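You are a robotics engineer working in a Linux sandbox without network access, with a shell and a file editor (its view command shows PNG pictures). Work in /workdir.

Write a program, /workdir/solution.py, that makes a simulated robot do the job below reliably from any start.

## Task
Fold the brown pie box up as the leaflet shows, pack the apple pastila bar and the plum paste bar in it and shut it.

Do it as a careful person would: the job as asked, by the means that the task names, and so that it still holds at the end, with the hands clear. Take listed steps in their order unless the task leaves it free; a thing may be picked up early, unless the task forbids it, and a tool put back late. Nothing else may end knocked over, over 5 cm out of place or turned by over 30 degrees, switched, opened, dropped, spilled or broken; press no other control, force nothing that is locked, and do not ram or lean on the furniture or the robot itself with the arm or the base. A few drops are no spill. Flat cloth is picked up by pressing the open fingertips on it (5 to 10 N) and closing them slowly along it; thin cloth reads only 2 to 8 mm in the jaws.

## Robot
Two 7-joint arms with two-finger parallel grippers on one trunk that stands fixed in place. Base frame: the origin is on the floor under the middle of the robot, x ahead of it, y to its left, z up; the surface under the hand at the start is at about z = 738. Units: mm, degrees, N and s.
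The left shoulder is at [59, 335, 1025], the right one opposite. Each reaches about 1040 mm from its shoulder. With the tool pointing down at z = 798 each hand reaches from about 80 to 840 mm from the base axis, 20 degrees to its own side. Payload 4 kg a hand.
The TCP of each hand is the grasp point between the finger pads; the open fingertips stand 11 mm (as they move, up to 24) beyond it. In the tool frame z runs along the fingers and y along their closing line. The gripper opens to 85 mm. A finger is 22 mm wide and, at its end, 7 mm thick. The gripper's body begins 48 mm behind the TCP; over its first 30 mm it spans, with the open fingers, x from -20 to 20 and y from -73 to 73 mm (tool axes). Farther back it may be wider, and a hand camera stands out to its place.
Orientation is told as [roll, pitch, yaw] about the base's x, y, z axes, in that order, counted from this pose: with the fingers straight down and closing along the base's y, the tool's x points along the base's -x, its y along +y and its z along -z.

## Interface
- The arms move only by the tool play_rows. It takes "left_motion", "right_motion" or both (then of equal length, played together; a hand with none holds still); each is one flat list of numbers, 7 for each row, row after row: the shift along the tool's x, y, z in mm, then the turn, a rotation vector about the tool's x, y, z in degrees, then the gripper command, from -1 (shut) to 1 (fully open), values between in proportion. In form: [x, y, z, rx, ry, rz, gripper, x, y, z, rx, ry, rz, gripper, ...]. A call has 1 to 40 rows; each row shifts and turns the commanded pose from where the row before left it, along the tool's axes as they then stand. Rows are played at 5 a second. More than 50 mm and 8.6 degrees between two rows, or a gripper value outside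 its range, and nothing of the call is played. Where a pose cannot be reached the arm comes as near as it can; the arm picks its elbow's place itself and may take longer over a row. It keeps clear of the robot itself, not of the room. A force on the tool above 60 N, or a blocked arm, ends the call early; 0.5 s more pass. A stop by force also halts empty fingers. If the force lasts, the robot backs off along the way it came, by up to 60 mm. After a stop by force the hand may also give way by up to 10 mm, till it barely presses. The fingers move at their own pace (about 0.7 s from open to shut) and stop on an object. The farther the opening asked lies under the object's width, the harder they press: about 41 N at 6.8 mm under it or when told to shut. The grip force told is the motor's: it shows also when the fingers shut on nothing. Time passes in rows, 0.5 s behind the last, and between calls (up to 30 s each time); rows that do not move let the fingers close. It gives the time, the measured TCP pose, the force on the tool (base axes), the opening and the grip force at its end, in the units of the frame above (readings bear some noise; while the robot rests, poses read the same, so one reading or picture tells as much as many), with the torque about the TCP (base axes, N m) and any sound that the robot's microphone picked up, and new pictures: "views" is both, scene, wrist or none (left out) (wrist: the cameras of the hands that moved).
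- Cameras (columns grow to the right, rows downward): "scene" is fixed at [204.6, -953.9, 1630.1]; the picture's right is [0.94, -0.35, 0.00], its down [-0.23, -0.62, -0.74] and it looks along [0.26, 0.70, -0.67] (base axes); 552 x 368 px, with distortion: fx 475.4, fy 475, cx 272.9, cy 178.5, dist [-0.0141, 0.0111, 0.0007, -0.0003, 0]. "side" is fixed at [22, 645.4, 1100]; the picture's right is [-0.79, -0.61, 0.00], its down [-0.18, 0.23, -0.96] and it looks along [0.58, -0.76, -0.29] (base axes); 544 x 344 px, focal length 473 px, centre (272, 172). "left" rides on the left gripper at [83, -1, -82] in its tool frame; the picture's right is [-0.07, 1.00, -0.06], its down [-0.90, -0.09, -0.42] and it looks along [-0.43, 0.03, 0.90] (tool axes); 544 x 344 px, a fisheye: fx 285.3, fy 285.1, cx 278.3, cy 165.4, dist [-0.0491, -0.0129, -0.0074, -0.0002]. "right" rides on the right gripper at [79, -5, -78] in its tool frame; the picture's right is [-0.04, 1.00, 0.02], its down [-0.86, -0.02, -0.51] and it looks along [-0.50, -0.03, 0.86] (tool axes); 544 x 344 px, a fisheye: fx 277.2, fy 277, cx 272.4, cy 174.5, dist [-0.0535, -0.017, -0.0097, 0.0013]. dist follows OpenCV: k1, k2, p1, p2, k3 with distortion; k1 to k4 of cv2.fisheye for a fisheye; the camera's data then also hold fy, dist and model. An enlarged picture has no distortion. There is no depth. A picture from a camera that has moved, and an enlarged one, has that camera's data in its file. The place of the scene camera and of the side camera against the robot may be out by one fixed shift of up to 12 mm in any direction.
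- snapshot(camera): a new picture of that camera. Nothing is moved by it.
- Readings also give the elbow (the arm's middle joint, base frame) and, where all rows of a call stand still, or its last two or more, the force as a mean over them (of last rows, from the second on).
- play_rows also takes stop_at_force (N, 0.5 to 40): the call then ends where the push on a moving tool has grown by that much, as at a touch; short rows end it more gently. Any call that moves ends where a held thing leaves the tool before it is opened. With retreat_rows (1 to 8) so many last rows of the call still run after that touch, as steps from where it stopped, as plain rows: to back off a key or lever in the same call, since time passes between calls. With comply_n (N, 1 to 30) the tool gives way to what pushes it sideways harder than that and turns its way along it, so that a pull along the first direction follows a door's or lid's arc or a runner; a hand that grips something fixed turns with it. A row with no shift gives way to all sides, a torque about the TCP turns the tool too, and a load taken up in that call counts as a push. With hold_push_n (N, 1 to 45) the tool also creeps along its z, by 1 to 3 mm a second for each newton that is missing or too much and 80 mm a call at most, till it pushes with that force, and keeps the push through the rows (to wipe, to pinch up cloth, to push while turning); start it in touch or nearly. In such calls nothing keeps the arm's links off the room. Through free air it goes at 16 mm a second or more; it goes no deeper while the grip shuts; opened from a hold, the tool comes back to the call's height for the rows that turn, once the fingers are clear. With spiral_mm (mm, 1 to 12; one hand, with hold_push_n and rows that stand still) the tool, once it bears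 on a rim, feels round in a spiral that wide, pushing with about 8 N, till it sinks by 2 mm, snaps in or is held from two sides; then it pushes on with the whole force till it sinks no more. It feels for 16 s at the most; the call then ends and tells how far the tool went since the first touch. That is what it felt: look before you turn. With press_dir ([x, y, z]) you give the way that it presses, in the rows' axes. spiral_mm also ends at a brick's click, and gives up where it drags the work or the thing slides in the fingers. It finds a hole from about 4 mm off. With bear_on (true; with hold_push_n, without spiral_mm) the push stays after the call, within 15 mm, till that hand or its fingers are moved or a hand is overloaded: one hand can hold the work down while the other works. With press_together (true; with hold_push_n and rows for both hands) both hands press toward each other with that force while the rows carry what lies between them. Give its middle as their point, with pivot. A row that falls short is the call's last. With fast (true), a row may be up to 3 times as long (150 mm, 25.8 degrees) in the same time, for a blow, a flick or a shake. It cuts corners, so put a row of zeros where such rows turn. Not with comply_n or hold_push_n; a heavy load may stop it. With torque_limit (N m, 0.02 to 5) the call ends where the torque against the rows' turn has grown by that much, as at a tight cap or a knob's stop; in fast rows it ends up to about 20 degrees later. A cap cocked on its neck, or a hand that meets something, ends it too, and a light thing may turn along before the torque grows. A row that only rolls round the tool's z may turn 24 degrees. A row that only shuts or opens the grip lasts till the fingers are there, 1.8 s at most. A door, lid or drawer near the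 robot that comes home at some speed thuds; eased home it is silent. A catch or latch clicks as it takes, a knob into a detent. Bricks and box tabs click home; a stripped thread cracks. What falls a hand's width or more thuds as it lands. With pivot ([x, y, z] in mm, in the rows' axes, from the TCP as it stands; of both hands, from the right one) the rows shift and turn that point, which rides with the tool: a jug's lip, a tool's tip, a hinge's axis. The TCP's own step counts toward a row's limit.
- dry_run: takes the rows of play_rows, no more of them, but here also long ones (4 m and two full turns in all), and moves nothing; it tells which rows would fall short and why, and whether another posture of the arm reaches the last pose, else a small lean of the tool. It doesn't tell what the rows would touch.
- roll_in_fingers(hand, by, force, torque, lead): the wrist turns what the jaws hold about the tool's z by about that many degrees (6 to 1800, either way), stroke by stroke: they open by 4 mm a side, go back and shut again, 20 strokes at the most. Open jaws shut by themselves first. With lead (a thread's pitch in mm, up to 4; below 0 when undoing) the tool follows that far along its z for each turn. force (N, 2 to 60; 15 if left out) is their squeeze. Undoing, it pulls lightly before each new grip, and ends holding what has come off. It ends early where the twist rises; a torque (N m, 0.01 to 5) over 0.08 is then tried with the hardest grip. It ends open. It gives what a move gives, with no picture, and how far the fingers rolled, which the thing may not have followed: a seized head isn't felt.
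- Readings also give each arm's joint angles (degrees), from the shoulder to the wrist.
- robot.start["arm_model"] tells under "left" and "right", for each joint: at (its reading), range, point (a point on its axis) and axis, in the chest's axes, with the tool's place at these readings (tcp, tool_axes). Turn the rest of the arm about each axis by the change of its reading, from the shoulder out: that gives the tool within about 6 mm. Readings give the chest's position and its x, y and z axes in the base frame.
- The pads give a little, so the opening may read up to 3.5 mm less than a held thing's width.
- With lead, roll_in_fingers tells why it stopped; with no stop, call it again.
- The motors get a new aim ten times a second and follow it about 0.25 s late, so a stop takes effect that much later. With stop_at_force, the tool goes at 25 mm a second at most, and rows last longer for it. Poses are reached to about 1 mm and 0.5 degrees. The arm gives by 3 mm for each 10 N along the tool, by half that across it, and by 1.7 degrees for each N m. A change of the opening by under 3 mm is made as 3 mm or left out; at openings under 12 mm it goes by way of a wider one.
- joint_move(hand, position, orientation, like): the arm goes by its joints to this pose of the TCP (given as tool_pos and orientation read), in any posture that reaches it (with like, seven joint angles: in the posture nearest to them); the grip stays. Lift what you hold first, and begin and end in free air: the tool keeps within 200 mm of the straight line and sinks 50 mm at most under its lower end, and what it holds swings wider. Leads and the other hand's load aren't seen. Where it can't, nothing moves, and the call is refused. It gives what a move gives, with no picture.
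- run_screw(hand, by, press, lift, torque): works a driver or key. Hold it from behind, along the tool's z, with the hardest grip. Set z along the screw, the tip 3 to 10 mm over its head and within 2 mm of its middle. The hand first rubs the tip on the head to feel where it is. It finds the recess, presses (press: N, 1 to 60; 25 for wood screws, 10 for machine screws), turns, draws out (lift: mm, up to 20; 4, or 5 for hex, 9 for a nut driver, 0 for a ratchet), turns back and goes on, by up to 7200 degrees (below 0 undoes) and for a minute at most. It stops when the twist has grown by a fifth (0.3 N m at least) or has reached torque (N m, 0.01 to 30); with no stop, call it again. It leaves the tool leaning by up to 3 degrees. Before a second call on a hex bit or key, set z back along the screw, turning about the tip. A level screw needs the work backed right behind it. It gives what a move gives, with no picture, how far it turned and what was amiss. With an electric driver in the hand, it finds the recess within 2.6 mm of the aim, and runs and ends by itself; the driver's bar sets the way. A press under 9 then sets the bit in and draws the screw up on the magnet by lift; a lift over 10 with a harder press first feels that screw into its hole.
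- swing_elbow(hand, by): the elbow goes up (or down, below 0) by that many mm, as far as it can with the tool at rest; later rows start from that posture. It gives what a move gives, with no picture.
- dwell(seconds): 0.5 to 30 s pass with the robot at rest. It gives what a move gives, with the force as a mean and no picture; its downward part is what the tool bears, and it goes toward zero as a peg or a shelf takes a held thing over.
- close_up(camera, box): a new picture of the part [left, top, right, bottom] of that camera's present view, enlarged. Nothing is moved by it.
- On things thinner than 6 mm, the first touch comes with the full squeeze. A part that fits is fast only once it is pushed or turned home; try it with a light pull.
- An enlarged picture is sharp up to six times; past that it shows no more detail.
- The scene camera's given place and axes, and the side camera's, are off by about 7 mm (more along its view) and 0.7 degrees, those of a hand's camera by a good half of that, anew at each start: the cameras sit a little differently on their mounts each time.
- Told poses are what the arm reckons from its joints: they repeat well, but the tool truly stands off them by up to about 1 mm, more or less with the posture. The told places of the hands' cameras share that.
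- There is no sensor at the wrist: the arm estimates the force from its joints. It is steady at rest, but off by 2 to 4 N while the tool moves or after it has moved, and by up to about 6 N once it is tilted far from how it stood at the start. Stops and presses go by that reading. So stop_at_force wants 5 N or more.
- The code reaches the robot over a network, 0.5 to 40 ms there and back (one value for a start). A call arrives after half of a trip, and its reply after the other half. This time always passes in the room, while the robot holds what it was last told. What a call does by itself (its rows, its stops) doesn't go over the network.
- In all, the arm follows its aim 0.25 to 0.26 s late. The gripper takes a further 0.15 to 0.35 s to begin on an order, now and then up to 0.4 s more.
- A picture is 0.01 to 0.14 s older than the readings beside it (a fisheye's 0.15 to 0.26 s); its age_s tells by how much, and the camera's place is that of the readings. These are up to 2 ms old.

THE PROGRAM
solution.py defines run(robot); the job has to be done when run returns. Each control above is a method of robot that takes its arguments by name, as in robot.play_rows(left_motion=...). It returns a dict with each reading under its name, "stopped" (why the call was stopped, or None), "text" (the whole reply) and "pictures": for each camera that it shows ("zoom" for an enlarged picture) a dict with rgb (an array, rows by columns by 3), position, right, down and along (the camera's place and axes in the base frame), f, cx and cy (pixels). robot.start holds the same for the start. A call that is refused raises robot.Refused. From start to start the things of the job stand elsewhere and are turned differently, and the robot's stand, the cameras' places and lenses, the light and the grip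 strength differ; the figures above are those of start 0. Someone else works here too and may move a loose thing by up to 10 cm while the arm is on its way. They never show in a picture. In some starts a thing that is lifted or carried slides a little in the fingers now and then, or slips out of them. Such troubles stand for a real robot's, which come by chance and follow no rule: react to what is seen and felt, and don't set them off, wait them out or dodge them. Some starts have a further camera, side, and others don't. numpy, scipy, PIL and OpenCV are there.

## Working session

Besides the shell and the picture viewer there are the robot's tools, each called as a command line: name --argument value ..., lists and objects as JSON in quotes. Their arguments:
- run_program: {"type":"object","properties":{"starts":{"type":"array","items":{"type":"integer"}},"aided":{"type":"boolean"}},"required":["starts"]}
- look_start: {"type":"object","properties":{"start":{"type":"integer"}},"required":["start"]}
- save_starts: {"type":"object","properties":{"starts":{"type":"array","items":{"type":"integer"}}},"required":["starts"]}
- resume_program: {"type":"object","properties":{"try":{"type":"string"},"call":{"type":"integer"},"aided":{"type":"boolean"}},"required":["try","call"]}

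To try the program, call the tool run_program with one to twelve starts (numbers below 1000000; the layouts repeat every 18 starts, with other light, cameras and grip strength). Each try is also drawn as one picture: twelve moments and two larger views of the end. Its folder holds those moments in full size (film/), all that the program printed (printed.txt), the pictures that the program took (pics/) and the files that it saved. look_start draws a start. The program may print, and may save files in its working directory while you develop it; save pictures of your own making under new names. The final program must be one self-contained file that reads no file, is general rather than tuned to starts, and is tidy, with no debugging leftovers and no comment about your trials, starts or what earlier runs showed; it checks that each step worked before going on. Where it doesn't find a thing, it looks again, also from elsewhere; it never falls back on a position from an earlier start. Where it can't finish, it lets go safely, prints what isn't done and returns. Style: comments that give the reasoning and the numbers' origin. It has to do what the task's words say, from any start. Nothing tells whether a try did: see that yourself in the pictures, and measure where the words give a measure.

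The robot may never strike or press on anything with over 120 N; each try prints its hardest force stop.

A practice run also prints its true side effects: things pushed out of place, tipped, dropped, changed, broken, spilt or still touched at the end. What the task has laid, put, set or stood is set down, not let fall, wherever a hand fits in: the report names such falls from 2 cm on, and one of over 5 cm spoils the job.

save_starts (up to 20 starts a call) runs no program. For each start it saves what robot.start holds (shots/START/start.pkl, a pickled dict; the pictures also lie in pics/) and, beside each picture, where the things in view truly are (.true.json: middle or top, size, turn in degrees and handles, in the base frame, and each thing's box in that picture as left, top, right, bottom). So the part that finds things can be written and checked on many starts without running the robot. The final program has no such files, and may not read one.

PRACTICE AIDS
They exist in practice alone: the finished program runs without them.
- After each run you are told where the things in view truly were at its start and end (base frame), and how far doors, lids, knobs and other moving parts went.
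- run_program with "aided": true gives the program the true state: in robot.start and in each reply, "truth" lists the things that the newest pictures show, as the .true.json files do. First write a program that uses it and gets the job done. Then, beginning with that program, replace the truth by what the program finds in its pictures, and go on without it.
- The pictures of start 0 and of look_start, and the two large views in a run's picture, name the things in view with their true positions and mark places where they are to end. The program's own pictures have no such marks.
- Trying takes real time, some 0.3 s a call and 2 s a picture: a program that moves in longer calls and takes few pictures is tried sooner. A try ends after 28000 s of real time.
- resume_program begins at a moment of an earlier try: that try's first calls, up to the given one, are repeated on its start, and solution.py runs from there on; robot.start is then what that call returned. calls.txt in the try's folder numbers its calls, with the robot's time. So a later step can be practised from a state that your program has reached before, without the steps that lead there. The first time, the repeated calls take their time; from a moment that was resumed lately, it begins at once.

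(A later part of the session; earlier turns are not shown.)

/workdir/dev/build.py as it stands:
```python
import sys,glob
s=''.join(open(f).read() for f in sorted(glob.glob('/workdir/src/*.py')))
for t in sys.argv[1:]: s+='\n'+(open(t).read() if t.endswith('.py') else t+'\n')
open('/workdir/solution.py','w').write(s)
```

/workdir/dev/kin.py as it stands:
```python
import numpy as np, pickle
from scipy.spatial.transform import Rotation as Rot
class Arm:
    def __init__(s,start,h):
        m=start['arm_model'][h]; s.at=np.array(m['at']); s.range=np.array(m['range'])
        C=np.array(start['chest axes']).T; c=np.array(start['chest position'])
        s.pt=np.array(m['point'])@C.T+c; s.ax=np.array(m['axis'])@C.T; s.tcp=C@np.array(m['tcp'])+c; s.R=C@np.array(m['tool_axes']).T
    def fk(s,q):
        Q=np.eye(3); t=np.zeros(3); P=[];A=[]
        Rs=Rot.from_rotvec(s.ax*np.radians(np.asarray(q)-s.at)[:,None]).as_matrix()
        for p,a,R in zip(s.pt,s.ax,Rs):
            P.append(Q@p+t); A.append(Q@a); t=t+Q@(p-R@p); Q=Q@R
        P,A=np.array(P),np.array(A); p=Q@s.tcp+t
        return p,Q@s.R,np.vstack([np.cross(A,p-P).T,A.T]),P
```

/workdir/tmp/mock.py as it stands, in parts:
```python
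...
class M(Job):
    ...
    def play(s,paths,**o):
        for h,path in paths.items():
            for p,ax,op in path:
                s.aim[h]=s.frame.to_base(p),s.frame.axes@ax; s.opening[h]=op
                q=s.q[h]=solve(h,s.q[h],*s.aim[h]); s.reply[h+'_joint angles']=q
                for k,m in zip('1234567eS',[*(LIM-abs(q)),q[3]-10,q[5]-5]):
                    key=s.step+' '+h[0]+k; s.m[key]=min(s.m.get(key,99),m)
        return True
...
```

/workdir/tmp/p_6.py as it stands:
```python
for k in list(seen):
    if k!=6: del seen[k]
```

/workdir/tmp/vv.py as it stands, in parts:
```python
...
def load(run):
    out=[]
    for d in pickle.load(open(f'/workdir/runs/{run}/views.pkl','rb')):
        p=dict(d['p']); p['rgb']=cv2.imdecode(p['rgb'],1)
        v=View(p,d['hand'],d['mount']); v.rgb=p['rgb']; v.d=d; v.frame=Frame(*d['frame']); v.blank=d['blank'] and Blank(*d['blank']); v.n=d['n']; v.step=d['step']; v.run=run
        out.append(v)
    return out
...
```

View /workdir/runs/108_start913326/film.png

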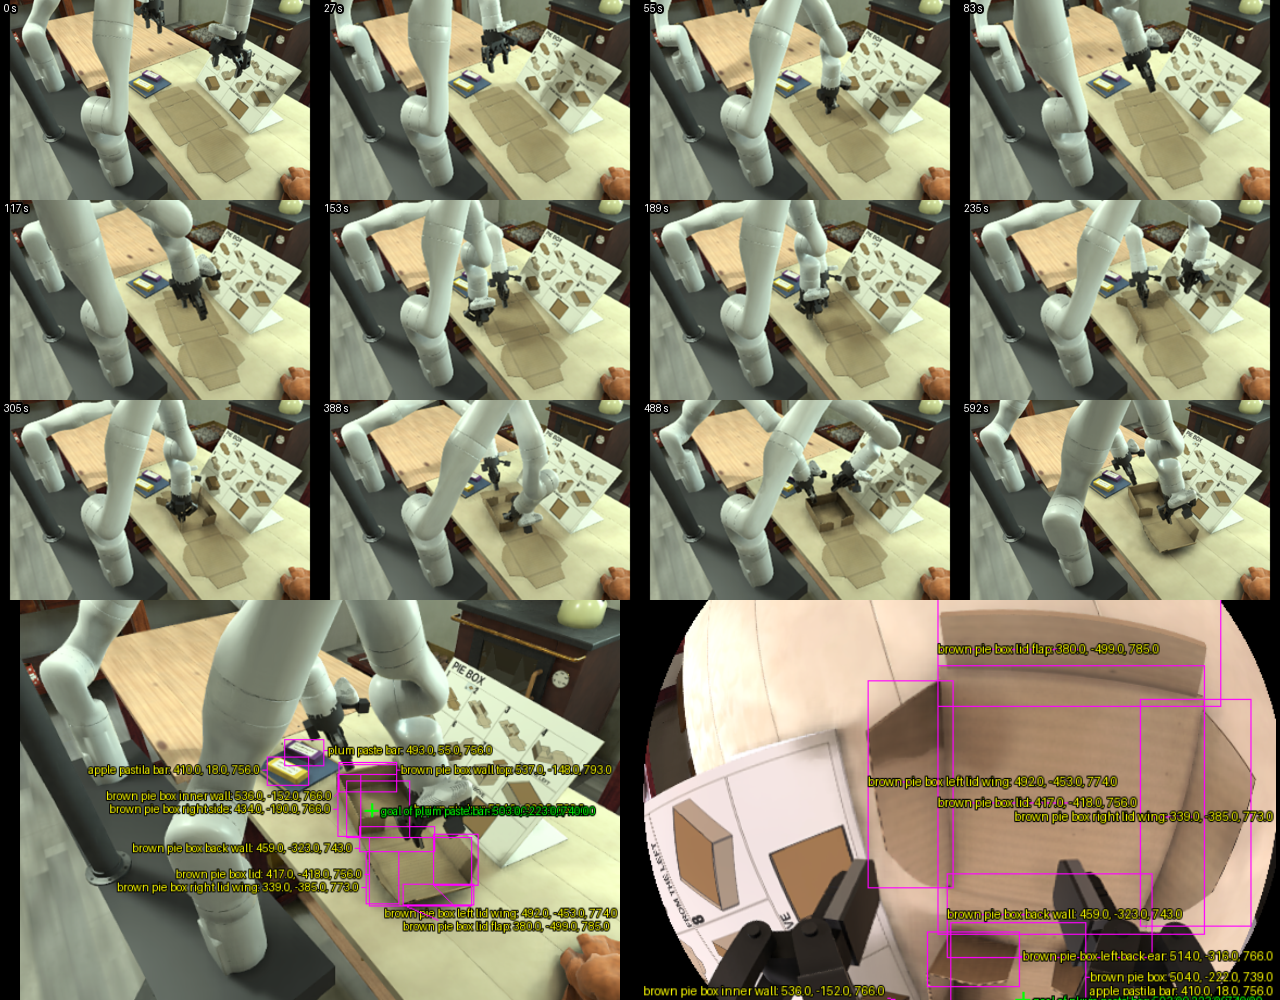

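```bash
cd /workdir
sed -i "s/zip('1234567eS',\[\*(LIM-abs(q)),q\[3\]-10,q\[5\]-5\])/zip('1234567eSH',[*(LIM-abs(q)),q[3]-10,q[5]-5,q[1]-5])/" tmp/mock.py
python3 tmp/mock.py place_blank square_wings 12 tmp/p_swing.py tmp/p_6.py "LEAN=25;seen[6][1]=dict(origin=(504,-222,737),yaw=-24)" | grep -E ' r[H13] |tries'; python3 tmp/mock.py place_blank shut 3 tmp/p_swing.py "LEAN=25;SW=-45;BACK=-10" | grep -E ' [rl][H13] |tries'; python3 dev/build.py dev/t_log.py "UNTIL='square_wings'"
```

```text
12 tries
place_blank rH 12 neg 12 [(-11, 6), (-10, 6), (-10, 6), (-9, 6), (-8, 6), (-8, 6)]
fold_sides rH 12 neg 12 [(-14, 6), (-12, 6), (-11, 6), (-9, 6), (-8, 6), (-7, 6)]
fold_ears rH 12 neg 12 [(-14, 6), (-12, 6), (-10, 6), (-9, 6), (-7, 6), (-7, 6)]
place_tray rH 12 neg 6 [(-4, 6), (-3, 6), (-3, 6), (-2, 6), (-1, 6), (-1, 6)]
crease_lid rH 12 neg 12 [(-18, 6), (-17, 6), (-15, 6), (-13, 6), (-11, 6), (-10, 6)]
square_wings rH 12 neg 9 [(-11, 6), (-5, 6), (-4, 6), (-3, 6), (-3, 6), (-2, 6)]
54 tries
place_blank lH 54 neg 0 [(6, 0), (6, 5), (6, 5), (6, 5), (6, 6), (6, 6)]
place_blank rH 47 neg 3 [(-8, 6), (-7, 6), (-6, 6), (1, 8), (1, 15), (2, 12)]
fold_sides rH 34 neg 3 [(-7, 6), (-7, 6), (-5, 6), (1, 8), (1, 15), (3, 12)]
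fold_ears rH 34 neg 3 [(-7, 6), (-7, 6), (-5, 6), (1, 8), (2, 15), (3, 12)]
place_tray rH 29 neg 3 [(-2, 6), (-1, 6), (-1, 6), (2, 8), (2, 15), (2, 15)]
crease_lid rH 48 neg 19 [(-7, 17), (-7, 17), (-5, 12), (-4, 11), (-3, 6), (-3, 8)]
square_wings rH 31 neg 1 [(-1, 6), (0, 6), (1, 6), (3, 8), (3, 15), (3, 15)]
raise_back rH 29 neg 0 [(2, 6), (3, 17), (3, 17), (4, 6), (4, 8), (4, 11)]
shut lH 54 neg 0 [(3, 6), (3, 15), (4, 0), (4, 6), (4, 6), (4, 8)]
shut rH 38 neg 0 [(5, 6), (6, 0), (6, 6), (6, 6), (6, 8), (6, 11)]
```

run_program --starts '[913326]' --aided true

```text
start 913326: the program ran to its end; ended at 574 s after 178 calls; force stops 0; side effects: pie box front is still touched; pie box inner is still touched; picture: runs/110_start913326/film.png
truly, at the start (base frame, mm): brown pie box middle [443.0, -267.0, 739.0], turned 167.0 degrees; apple pastila bar middle [410.0, 18.0, 756.0], turned -79.0 degrees; brown pie box inside top [443.0, -269.0, 740.0], turned 167.0 degrees; plum paste bar middle [493.0, 55.0, 756.0], turned -77.0 degrees; brown pie box left back ear middle [521.0, -396.0, 739.0], turned to 0.0 degrees (shut 90.0, open 0.0); sweets board middle [450.0, 27.0, 743.0], turned 3.0 degrees; pie box leaflet middle [701.0, -343.0, 870.0], turned -105.0 degrees; brown pie box back wall middle [419.0, -375.0, 739.0], turned to -0.0 degrees (shut 90.0, open 0.0); brown pie box left side middle [545.0, -289.0, 739.0], turned to -0.0 degrees (shut 90.0, open 0.0); brown pie box left lid wing middle [486.0, -502.0, 739.0], turned to 0.0 degrees (shut 90.0, open 0.0); brown pie box lid middle [396.0, -478.0, 739.0], turned to 0.0 degrees (shut 90.0, open 0.0); brown pie box inner wall middle [481.0, -99.0, 739.0], turned to -0.0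 degrees (shut 90.0, open 0.0); brown pie box right back ear middle [318.0, -351.0, 739.0], turned to 0.0 degrees (shut 90.0, open 0.0); brown pie box right lid wing middle [305.0, -461.0, 739.0], turned to 0.0 degrees (shut 90.0, open 0.0); brown pie box wall top middle [474.0, -129.0, 739.0], turned to -0.0 degrees (shut 90.0, open 0.0); brown pie box right side middle [342.0, -244.0, 739.0], turned to -0.0 degrees (shut 90.0, open 0.0)
truly, at the end (base frame, mm): brown pie box middle [505.0, -221.0, 739.0], turned 156.0 degrees; apple pastila bar middle [410.0, 18.0, 756.0], turned -79.0 degrees; brown pie box inside top [504.0, -223.0, 741.0], turned 156.0 degrees; plum paste bar middle [493.0, 55.0, 756.0], turned -77.0 degrees; brown pie box right front ear middle [493.0, -129.0, 767.0], turned to 89.6 degrees (shut 90.0, open 0.0); brown pie box wall top middle [537.0, -148.0, 794.0], turned to 91.9 degrees (shut 90.0, open 0.0); brown pie box front wall middle [538.0, -145.0, 767.0], turned to 89.6 degrees (shut 90.0, open 0.0); brown pie box inner wall middle [536.0, -151.0, 767.0], turned to 88.6 degrees (shut 90.0, open 0.0); brown pie box left front ear middle [580.0, -167.0, 767.0], turned to 89.6 degrees (shut 90.0, open 0.0); brown pie box right side middle [434.0, -191.0, 766.0], turned to 89.7 degrees (shut 90.0, open 0.0); brown pie box left side middle [575.0, -252.0, 766.0], turned to 89.7 degrees (shut 90.0, open 0.0); brown pie box right lid wing middle [352.0, -394.0, 760.0], turned to 95.4 degrees (shut 90.0, open 0.0); brown pie box right back ear middle [428.0, -277.0, 766.0], turned to 87.4 degrees (shut 90.0, open 0.0); sweets board middle [450.0, 27.0, 743.0], turned 3.0 degrees; brown pie box lid middle [417.0, -420.0, 739.0], turned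 to -0.7 degrees (shut 90.0, open 0.0); brown pie box left back ear middle [515.0, -315.0, 766.0], turned to 87.2 degrees (shut 90.0, open 0.0)
truly, parts that move: brown pie box left back ear turns from 90 (shut) to 0 (open) degrees: 0 at the start, -78.2 to 150.4 on the way, 87.2 at the end; brown pie box back wall turns from 90 (shut) to 0 (open) degrees: -0 at the start, -2.1 to 1.7 on the way, 0.6 at the end; brown pie box left side turns from 90 (shut) to 0 (open) degrees: -0 at the start, -0 to 161.1 on the way, 89.7 at the end; brown pie box left lid wing turns from 90 (shut) to 0 (open) degrees: 0 at the start, -0.1 to 172 on the way, 95.2 at the end; brown pie box lid turns from 90 (shut) to 0 (open) degrees: 0 at the start, -2.2 to 7.8 on the way, -0.7 at the end; brown pie box inner wall turns from 90 (shut) to 0 (open) degrees: -0 at the start, -0 to 126.1 on the way, 88.6 at the end; brown pie box right back ear turns from 90 (shut) to 0 (open) degrees: 0 at the start, -78.9 to 150.6 on the way, 87.4 at the end; brown pie box right lid wing turns from 90 (shut) to 0 (open) degrees: 0 at the start, -0.3 to 172 on the way, 95.4 at the end
WLH[154 168 55]; @[446 -283 -23]; ns87 fs86 nfe-39 ffe-38 nbe-39 fbe-38; nfe87 ffe87 nbe88 fbe87; fw31 iw36; fw90 wt58 iw121; fs90 wt93 iw87; @[504 -221 -24]; nw56 fwg56 flap54; nw95 fwg95; DONE
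```

```bash
cd /workdir && cp tmp/final_106.py solution.py
python3 - <<'EOF'
import pickle
J=pickle.load(open('/workdir/runs/110_start913326/joints.pkl','rb'))
for n,step,where,l,r,le,re in J:
    if r[1]<14 or abs(r[2])>70 or n>=158 and n<166: print(n,where,[round(q) for q in r],[round(x) for x in re])
EOF
```

```text
2 unwind+8 [-22, 12, -33, 85, 6, 85, -11] [135, -367, 1437]
3 survey+5 [-14, 6, -36, 83, 13, 70, -23] [94, -345, 1444]
6 survey+15 [23, -8, 14, 120, 10, 53, -27] [10, -358, 1442]
16 look_down+2 [35, -4, 25, 128, 14, 40, -32] [40, -351, 1445]
22 look_down+2 [51, -4, 36, 127, 20, 44, -54] [46, -357, 1445]
27 look_down+2 [17, -5, 27, 137, 12, 30, -22] [31, -345, 1444]
34 fold_side+15 [22, 12, 3, 136, -1, 32, -132] [142, -302, 1437]
35 look_down+2 [11, -4, 23, 137, 10, 29, -19] [34, -341, 1445]
41 look_down+2 [-4, -2, 10, 136, 5, 29, -11] [43, -334, 1445]
49 look_down+2 [-5, -2, 9, 135, 4, 29, -9] [47, -334, 1445]
55 look_down+2 [4, -3, 17, 136, 6, 29, -13] [41, -337, 1445]
72 look_down+2 [-2, -3, 11, 136, 6, 29, -13] [40, -335, 1445]
73 hold+2 [-2, -3, 11, 136, 6, 29, -13] [41, -335, 1445]
74 hold+3 [-2, -3, 11, 136, 6, 29, -13] [41, -335, 1445]
75 press+3 [-2, -3, 11, 136, 6, 29, -13] [41, -335, 1445]
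76 look_down+2 [-2, -4, 10, 137, 7, 29, -14] [35, -335, 1445]
134 look_down+2 [21, 4, 17, 130, 13, 32, -38] [88, -325, 1445]
141 crease_lid+24 [55, 13, 52, 120, -14, 52, -18] [123, -255, 1434]
142 crease_lid+25 [36, -1, 65, 126, -31, 60, 22] [62, -340, 1446]
143 crease_lid+30 [33, 0, 58, 123, -32, 62, -38] [71, -333, 1446]
144 unpinch+3 [33, 0, 58, 123, -32, 62, -38] [71, -333, 1446]
145 crease_lid+33 [34, -11, 58, 109, -19, 77, -51] [4, -377, 1439]
152 pinch+1 [14, 13, 60, 99, -37, 87, 29] [160, -313, 1433]
158 crease_lid+41 [-36, 43, 35, 108, -49, 74, 75] [289, -504, 1332]
159 swing_elbow+2 [-47, 40, 17, 107, -41, 66, 67] [239, -531, 1348]
160 square_wing+15 [23, 47, 68, 98, -47, 68, -56] [352, -216, 1306]
161 swing_elbow+2 [26, 55, 80, 98, -56, 77, -49] [377, -184, 1260]
162 square_wing+22 [25, 62, 74, 105, -64, 70, -42] [402, -180, 1219]
163 square_wing+26 [37, 58, 76, 140, -108, 52, -2] [352, -122, 1246]
164 square_wing+27 [38, 58, 76, 142, -110, 53, 1] [351, -118, 1242]
165 square_wing+28 [29, 59, 71, 120, -70, 60, -34] [381, -160, 1237]
166 square_wing+30 [26, 59, 73, 108, -63, 66, -42] [391, -178, 1235]
167 square_wing+32 [29, 52, 81, 104, -54, 74, -48] [358, -174, 1278]
170 square_wing+15 [-4, 11, 8, 133, -3, 36, -100] [138, -341, 1438]
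178 look_down+2 [-9, 4, -2, 134, 12, 25, -27] [85, -340, 1445]
```

```bash
cd /workdir && cmp solution.py tmp/final_106.py && echo same && wc -l solution.py && python3 -c "import ast;ast.parse(open('solution.py').read());print('parses')" && grep -nE "open\(|pickle|truth|imwrite|\.save\(|json" solution.py | head -20; grep -nE "^def |^class |^    def " solution.py | head -150
```

```text
same
1591 solution.py
parses
25:class Unfinished(Exception):
31:def vec(*values):
35:def sin(degrees):
39:def cos(degrees):
43:def turn(axis, degrees):
47:def about_x(degrees):
51:def about_z(degrees):
55:def steps(first, last, count):
60:def tool(yaw, lean_x=0, lean_y=0):
69:def tip_reach(opening):
74:def tip(point, axes, opening, offset=(0, 0)):
82:class Frame:
85:    def __init__(self, x=0.0, y=0.0, z=0.0, yaw=0.0):
88:    def to_base(self, points):
91:    def from_base(self, points):
94:    def moved(self, x=0.0, y=0.0, yaw=0.0, z=0.0):
98:    def near(self, other, distance, angle):
105:class Arms:
108:    def __init__(self, robot):
115:    def _read(self, hand):
120:    def _local(self, hand, pose):
123:    def commanded(self, hand):
126:    def measured(self, hand):
129:    def shifted(self, hand, shift=(0, 0, 0), opening=None):
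133:    def tip_at(self, hand, offset=(0, 0)):
137:    def width(self, hand):
140:    def has_card(self, hand):
143:    def grip(self, hand):
146:    def force(self, hand):
149:    def play(self, paths, **options):
185:    def route(self, hand, waypoints, step, twist=8):
197:    def follow(self, paths, **options):
201:    def stroke(self, hand, *waypoints, step=6, rest=0, **options):
206:    def move(self, hand, *waypoints, step=35, **options):
215:    def jaws(self, hand, opening):
220:    def unwind(self, hand, waypoint):
232:    def swing_elbow(self, hand, rise=300):
237:    def span(self, hand, waypoint):
241:    def within_reach(self, hand, waypoint):
248:    def lower(self, hand, waypoint, force=7):
252:    def feel(self, hand, depth):
260:    def press(self, hand, force, rows, **options):
266:    def hold(self, hand, spot, axes):
275:    def release(self, hand, lift=75):
283:class View:
286:    def __init__(self, picture, hand, mount):
293:    def pose(self):
297:    def project(self, points):
308:    def colours(self, points):
315:class Plan:
318:    def __init__(self, middle, half, z, cell):
325:    def cells(self, points):
333:def chroma(lab):
338:class Lines:
345:    def __init__(self, lines, counts=None, spacing=7):
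359:def search(view, plan, models, yaws, keep):
381:def measure(view, frame, lines, span):
402:def fit(views, model, frame, sizes=(), spans=(7, 4, 2.5), calibrate=False):
412:    def unpack(values):
449:class Blank:
455:    def __init__(self, width, length, height):
463:    def footprint(self, margin):
471:    def lines(self, *parts):
494:    def rim(self):
502:def mirrored(lines):
506:def blank_lines(*sizes):
510:def find_blank(view, table):
520:def shows_cut_edge(view, points):
529:def find_apple(view, points):
546:class Bar(Frame):
549:    def __init__(self, origin, yaw, up=(0, 0, 1), width=BAR_WIDTH):
554:def label_lines(top, roll=0, pitch=0):
561:def find_label(view, hue, table):
595:def find_wrapper(view, hue, table):
605:    def reach(points):
609:    def misses(values, width, outline):
630:def inside(points, boxes):
636:class Table:
639:    def __init__(self, views, frame, blank):
668:    def _front_edge(self, free, middle):
679:    def margin(self, points):
683:    def clearance(self, points):
688:    def best_place(self, frame, spots, wrists, ideal):
711:    def way(self, start, goal, spots):
724:def rim_spots(boxes, room, margin):
745:def backward(angle):
750:def forward(angle):
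755:class Job(Arms):
756:    def __init__(self, robot):
764:    def view_from(self, hand, *waypoints, **options):
768:    def look(self, hand, eye, axes):
774:    def look_down(self, hand, eye):
778:    def park(self, hand):
781:    def match(self, view, lines, loose=True):
804:    def locate(self, hand, lines, eye):
812:    def locate_lid(self):
815:    def survey(self):
849:    def place_blank(self):
870:    def slide_blank(self, way):
889:    def carried(self, waypoint, frame):
895:    def pin_with_left(self, spot):
904:    def lift_edge(self, hand, crease, outward, length, axes, angle):
934:    def fold_side(self, side):
970:    def fold_ear(self, side, end):
1000:    def fold_sides(self):
1004:    def fold_ears(self):
1018:    def raise_front(self):
1053:    def roll_inner_wall(self):
1086:    def lock_tabs(self):
1122:    def lid_point(self, wall, lid, along):
1127:    def tipped(self, waypoint, angle):
1132:    def tip_tray(self, grip, tilts, waypoints=None):
1139:    def wing_grip(self, side, wall, angle, opening, away=0):
1146:    def flap_grip(self, wall, angle, opening, away=0):
1151:    def lid_push(self, wall, lid, part, into=0, tilt=0):
1160:    def place_tray(self):
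1174:    def crease_lid(self):
1217:    def square_wing(self, side):
1252:    def wing_stands(self, view, side):
1259:    def square_wings(self):
1270:    def raise_back(self):
1293:    def behind_lid(self):
1297:    def locate_tray(self):
1302:    def sight(self, name, view):
1315:    def seek(self, name, bar=None):
1329:    def leans(self, bar):
1341:    def astride(self, place, leans, rise, opening):
1347:    def grip_gently(self, width):
1360:    def holds_bar(self):
1368:    def level_bar(self, bar):
1379:    def pick_bar(self, name, bar, leans):
1403:    def lay_bar(self, bar, lean, opening, y):
1429:    def lies_well(self, bar, y):
1436:    def pack(self, name, y):
1457:    def pack_apple_bar(self):
1470:    def pack_plum_bar(self):
1476:    def lid_press(self, wall, lid, into=0):
1480:    def tuck_lid_in(self):
1514:    def lid_gap(self):
1530:    def shut(self):
1550:    def let_go(self):
1582:def run(robot):
```

```bash
cd /workdir && sed -n 1,282p solution.py
```

```text
"""Folds the pie box as its leaflet shows, packs the two bars in it and shuts it.

Positions are given in the box's frame unless said otherwise: the origin lies on the table
under the middle of the box's floor, X runs across the blank away from the robot, Y along it
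toward the front wall (the robot's left), and Z up. Units are mm, degrees, N and s.

The card springs back: a crease held at an angle a for a few seconds stays at about
0.64 (a - 11). Whatever has to stand square by itself is therefore folded to 150 or more.
"""
import re

import cv2
import numpy as np
from scipy import ndimage
from scipy.optimize import least_squares
from scipy.spatial.transform import Rotation

HANDS = ("left", "right")
SIGN = {"left": 1, "right": -1}
SHOULDER = {hand: np.array([59.0, 335.0 * SIGN[hand], 1025.0]) for hand in HANDS}
WRIST = 309  # from the TCP back to the wrist's centre, by the arm model
DOWN = np.diag([-1.0, 1.0, -1.0])  # the tool's axes at orientation [0, 0, 0]


class Unfinished(Exception):
    """A step could not be done; the text says why."""


# ---------------------------------------------------------------------------- geometry

def vec(*values):
    return np.array(values, float)


def sin(degrees):
    return np.sin(np.radians(degrees))


def cos(degrees):
    return np.cos(np.radians(degrees))


def turn(axis, degrees):
    return Rotation.from_rotvec(np.radians(degrees) * np.asarray(axis, float)).as_matrix()


def about_x(degrees):
    return turn((1, 0, 0), degrees)


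def about_z(degrees):
    return turn((0, 0, 1), degrees)


def steps(first, last, count):
    """Even steps that leave out the first value and end on the last."""
    return np.linspace(first, last, count + 1)[1:]


def tool(yaw, lean_x=0, lean_y=0):
    """Axes of a tool that points down, its body leaning toward +X and +Y by these angles.

    At yaw 90 and 270 the jaws close along X, with the camera on the -Y and the +Y side;
    at yaw 180 they close along Y, with the camera on the +X side.
    """
    return turn((-lean_y, lean_x, 0), 1) @ about_z(yaw) @ DOWN


def tip_reach(opening):
    """How far the fingertips stand beyond the TCP: they swing on links 57.5 mm long."""
    return np.sqrt(57.5 ** 2 - (opening / 2 - 5.5) ** 2) - 33


def tip(point, axes, opening, offset=(0, 0)):
    """The waypoint (TCP, axes, opening) that brings a spot of the fingertips to a point.

    The spot lies at `offset` along the tool's x and y from the middle between the tips.
    """
    return vec(*point) - axes @ vec(*offset, tip_reach(opening)), axes, opening


class Frame:
    """A place on the table: an origin in the base frame and a turn about the vertical."""

    def __init__(self, x=0.0, y=0.0, z=0.0, yaw=0.0):
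        self.origin, self.yaw, self.axes = vec(x, y, z), float(yaw), about_z(yaw)

    def to_base(self, points):
        return np.asarray(points, float) @ self.axes.T + self.origin

    def from_base(self, points):
        return (np.asarray(points, float) - self.origin) @ self.axes

    def moved(self, x=0.0, y=0.0, yaw=0.0, z=0.0):
        """This frame shifted along its own axes and then turned."""
        return Frame(*self.to_base((x, y, z)), self.yaw + yaw)

    def near(self, other, distance, angle):
        return (np.linalg.norm(self.origin - other.origin) < distance
                and abs(self.yaw - other.yaw) < angle)


# ---------------------------------------------------------------------------- the arms

class Arms:
    """Plays waypoints given in `frame`, and keeps track of the poses last commanded."""

    def __init__(self, robot):
        self.robot, self.reply, self.frame = robot, robot.start, Frame()
        self.aim = {hand: self._read(hand) for hand in HANDS}
        self.opening = {hand: min(85.0, self.width(hand)) for hand in HANDS}
        self.bearing = set()  # the hands that hold the card down
        self.heard = ""

    def _read(self, hand):
        angles = self.reply[hand + "_orientation"]
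        return (vec(*self.reply[hand + "_tool_pos"]),
                Rotation.from_euler("xyz", angles, degrees=True).as_matrix() @ DOWN)

    def _local(self, hand, pose):
        return self.frame.from_base(pose[0]), self.frame.axes.T @ pose[1], self.opening[hand]

    def commanded(self, hand):
        return self._local(hand, self.aim[hand])

    def measured(self, hand):
        return self._local(hand, self._read(hand))

    def shifted(self, hand, shift=(0, 0, 0), opening=None):
        position, axes, now = self.commanded(hand)
        return position + vec(*shift), axes, now if opening is None else opening

    def tip_at(self, hand, offset=(0, 0)):
        position, axes, _ = self.measured(hand)
        return position + axes @ vec(*offset, tip_reach(self.width(hand)))

    def width(self, hand):
        return self.reply[hand + "_gripper_width"]

    def has_card(self, hand):
        return 1.2 < self.width(hand) < 6  # it is 3 mm thick, and the pads give a little

    def grip(self, hand):
        return self.reply[hand + "_grip_force"]

    def force(self, hand):
        return self.frame.axes.T @ vec(*self.reply[hand + "_force"])

    def play(self, paths, **options):
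        """Plays one row for each waypoint; says whether the rows ran to their end."""
        count = max(map(len, paths.values()))
        paths = {hand: path + path[-1:] * (count - len(path)) for hand, path in paths.items()}
        done = 0
        while done < count:
            motions = {}
            for hand, path in paths.items():
                rows = []
                for position, axes, opening in path[done:done + 40]:
                    before, was = self.aim[hand]
                    self.aim[hand] = self.frame.to_base(position), self.frame.axes @ axes
                    self.opening[hand] = opening
                    rotation = Rotation.from_matrix(was.T @ self.aim[hand][1])
                    rows += [*(was.T @ (self.aim[hand][0] - before)),
                             *rotation.as_rotvec(degrees=True), opening / 42.5 - 1]
                motions[hand + "_motion"] = [float(value) for value in rows]
            self.reply = self.robot.play_rows(**motions, **options)
            text = self.reply["text"]
            self.heard += " ".join(re.findall(r"heard: (.*)", text))
            fell_short = re.search(r".*(out of reach|short by|would meet).*", text)
            if self.reply["stopped"] or fell_short:
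                # The robot then commands the poses at which the hands stand.
                self.aim = {hand: self._read(hand) for hand in HANDS}
            if fell_short:
                raise Unfinished("an arm can't take a pose: " + fell_short[0])
            if not self.reply["stopped"]:
                done += 40
            elif "held thing left" in text:
                # Card that slides between the pads sets this off too. The steps judge their
                # grips by the jaws' readings, so the rows go on.
                done += max(1, int(re.search(r"stopped in row (\d+)", text)[1]) - 1)
            else:
                return False
        return True

    def route(self, hand, waypoints, step, twist=8):
        """Rows along straight lines through the waypoints, `step` mm and `twist` degrees apart."""
        path, (start, was, _) = [], self.commanded(hand)
        for position, axes, opening in waypoints:
            rotation = Rotation.from_matrix(was.T @ axes).as_rotvec(degrees=True)
            count = np.ceil(max(1, np.linalg.norm(position - start) / step,
                                np.linalg.norm(rotation) / twist))
            path += [(start + (position - start) * k, was @ turn(rotation, k), opening)
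                     for k in steps(0, 1, int(count))]
            start, was = position, axes
        return path

    def follow(self, paths, **options):
        if not self.play(paths, **options):
            raise Unfinished("a hand was stopped: " + str(self.reply["stopped"]))

    def stroke(self, hand, *waypoints, step=6, rest=0, **options):
        """A move in touch with something, with `rest` still rows at its end."""
        path = self.route(hand, waypoints, step)
        self.follow({hand: path + path[-1:] * rest}, **options)

    def move(self, hand, *waypoints, step=35, **options):
        """A move that ends in free air.

        Where the hand comes to rest is then taken for the commanded pose, which cancels the
        arm's sag and whatever a press has crept.
        """
        self.stroke(hand, *waypoints, step=step, rest=2, **options)
        self.aim[hand] = self._read(hand)

    def jaws(self, hand, opening):
        """Sets the jaws and gives the width at which they stop."""
        self.follow({hand: [self.shifted(hand, opening=opening)] * 4})
        return self.width(hand)

    def unwind(self, hand, waypoint):
        """Goes by the joints to a posture with the elbow up and the wrist's roll in mid range."""
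        position, axes = self.frame.to_base(waypoint[0]), self.frame.axes @ waypoint[1]
        angles = Rotation.from_matrix(axes @ DOWN).as_euler("xyz", degrees=True)
        out = position - SHOULDER[hand]
        bearing = np.degrees(np.arctan2(out[1], out[0]))
        roll = (angles[2] - bearing) % 360 - 180
        like = vec(-SIGN[hand] * bearing, 45, 0, 70, 0, 60, -SIGN[hand] * roll)
        self.reply = self.robot.joint_move(hand=hand, position=position.tolist(),
                                           orientation=angles.tolist(), like=like.tolist())
        self.aim[hand] = self._read(hand)

    def swing_elbow(self, hand, rise=300):
        """Raises the elbow as far as it goes, or lowers it on the side on which it stands."""
        self.reply = self.robot.swing_elbow(hand=hand, by=rise)
        self.aim[hand] = self._read(hand)

    def span(self, hand, waypoint):
        """The line from the shoulder to the wrist. The links between them add up to 735 mm."""
        return waypoint[0] - WRIST * waypoint[1][:, 2] - self.frame.from_base(SHOULDER[hand])

    def within_reach(self, hand, waypoint):
        """The waypoint, drawn level toward the shoulder till the arm is short of full stretch."""
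        position, axes, opening = waypoint
        out = self.span(hand, waypoint)
        spare = np.sqrt(690 ** 2 - out[2] ** 2) / np.hypot(*out[:2])
        return position - vec(*out[:2], 0) * max(0, 1 - spare), axes, opening

    def lower(self, hand, waypoint, force=7):
        """A slow move that ends at a touch; says whether it met nothing."""
        return self.play({hand: self.route(hand, [waypoint], 2)}, stop_at_force=force)

    def feel(self, hand, depth):
        """Lowers the hand till it touches, and gives the height of its fingertips there."""
        if self.lower(hand, self.shifted(hand, (0, 0, -depth))):
            raise Unfinished("the table isn't where the pictures show it")
        # A stop gives way a little, so the tips are laid on again before the height is read.
        self.stroke(hand, self.shifted(hand, (0, 0, -3)), step=1.5, rest=2)
        return self.tip_at(hand)[2]

    def press(self, hand, force, rows, **options):
        """Pushes straight down, giving way sideways so that the bending arm drags nothing."""
        waypoint = self.commanded(hand)
        self.follow({hand: [waypoint] * rows}, hold_push_n=force, comply_n=2,
                    press_dir=(-waypoint[1][2]).tolist(), **options)

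    def hold(self, hand, spot, axes):
        """Pins the card to the table. With 40 N the table's friction bears 12 N sideways."""
        self.move(hand, tip((*spot, 75), axes, 0))
        self.stroke(hand, tip((*spot, 14), axes, 0), tip((*spot, 9), axes, 0), step=25)
        # The arm counts as blocked where its shoulder bears about 30 N m.
        lever = np.linalg.norm((self.aim[hand][0] - SHOULDER[hand])[:2]) / 1000
        self.press(hand, min(40, 25.5 / lever), 16, bear_on=True)
        self.bearing.add(hand)

    def release(self, hand, lift=75):
        """Eases a push off before lifting, so that the card isn't flicked away."""
        self.bearing.discard(hand)
        self.press(hand, 1, 14)
        self.move(hand, self.shifted(hand, (0, 0, 6)), self.shifted(hand, (0, 0, lift)))

# ---------------------------------------------------------------------------- pictures
```

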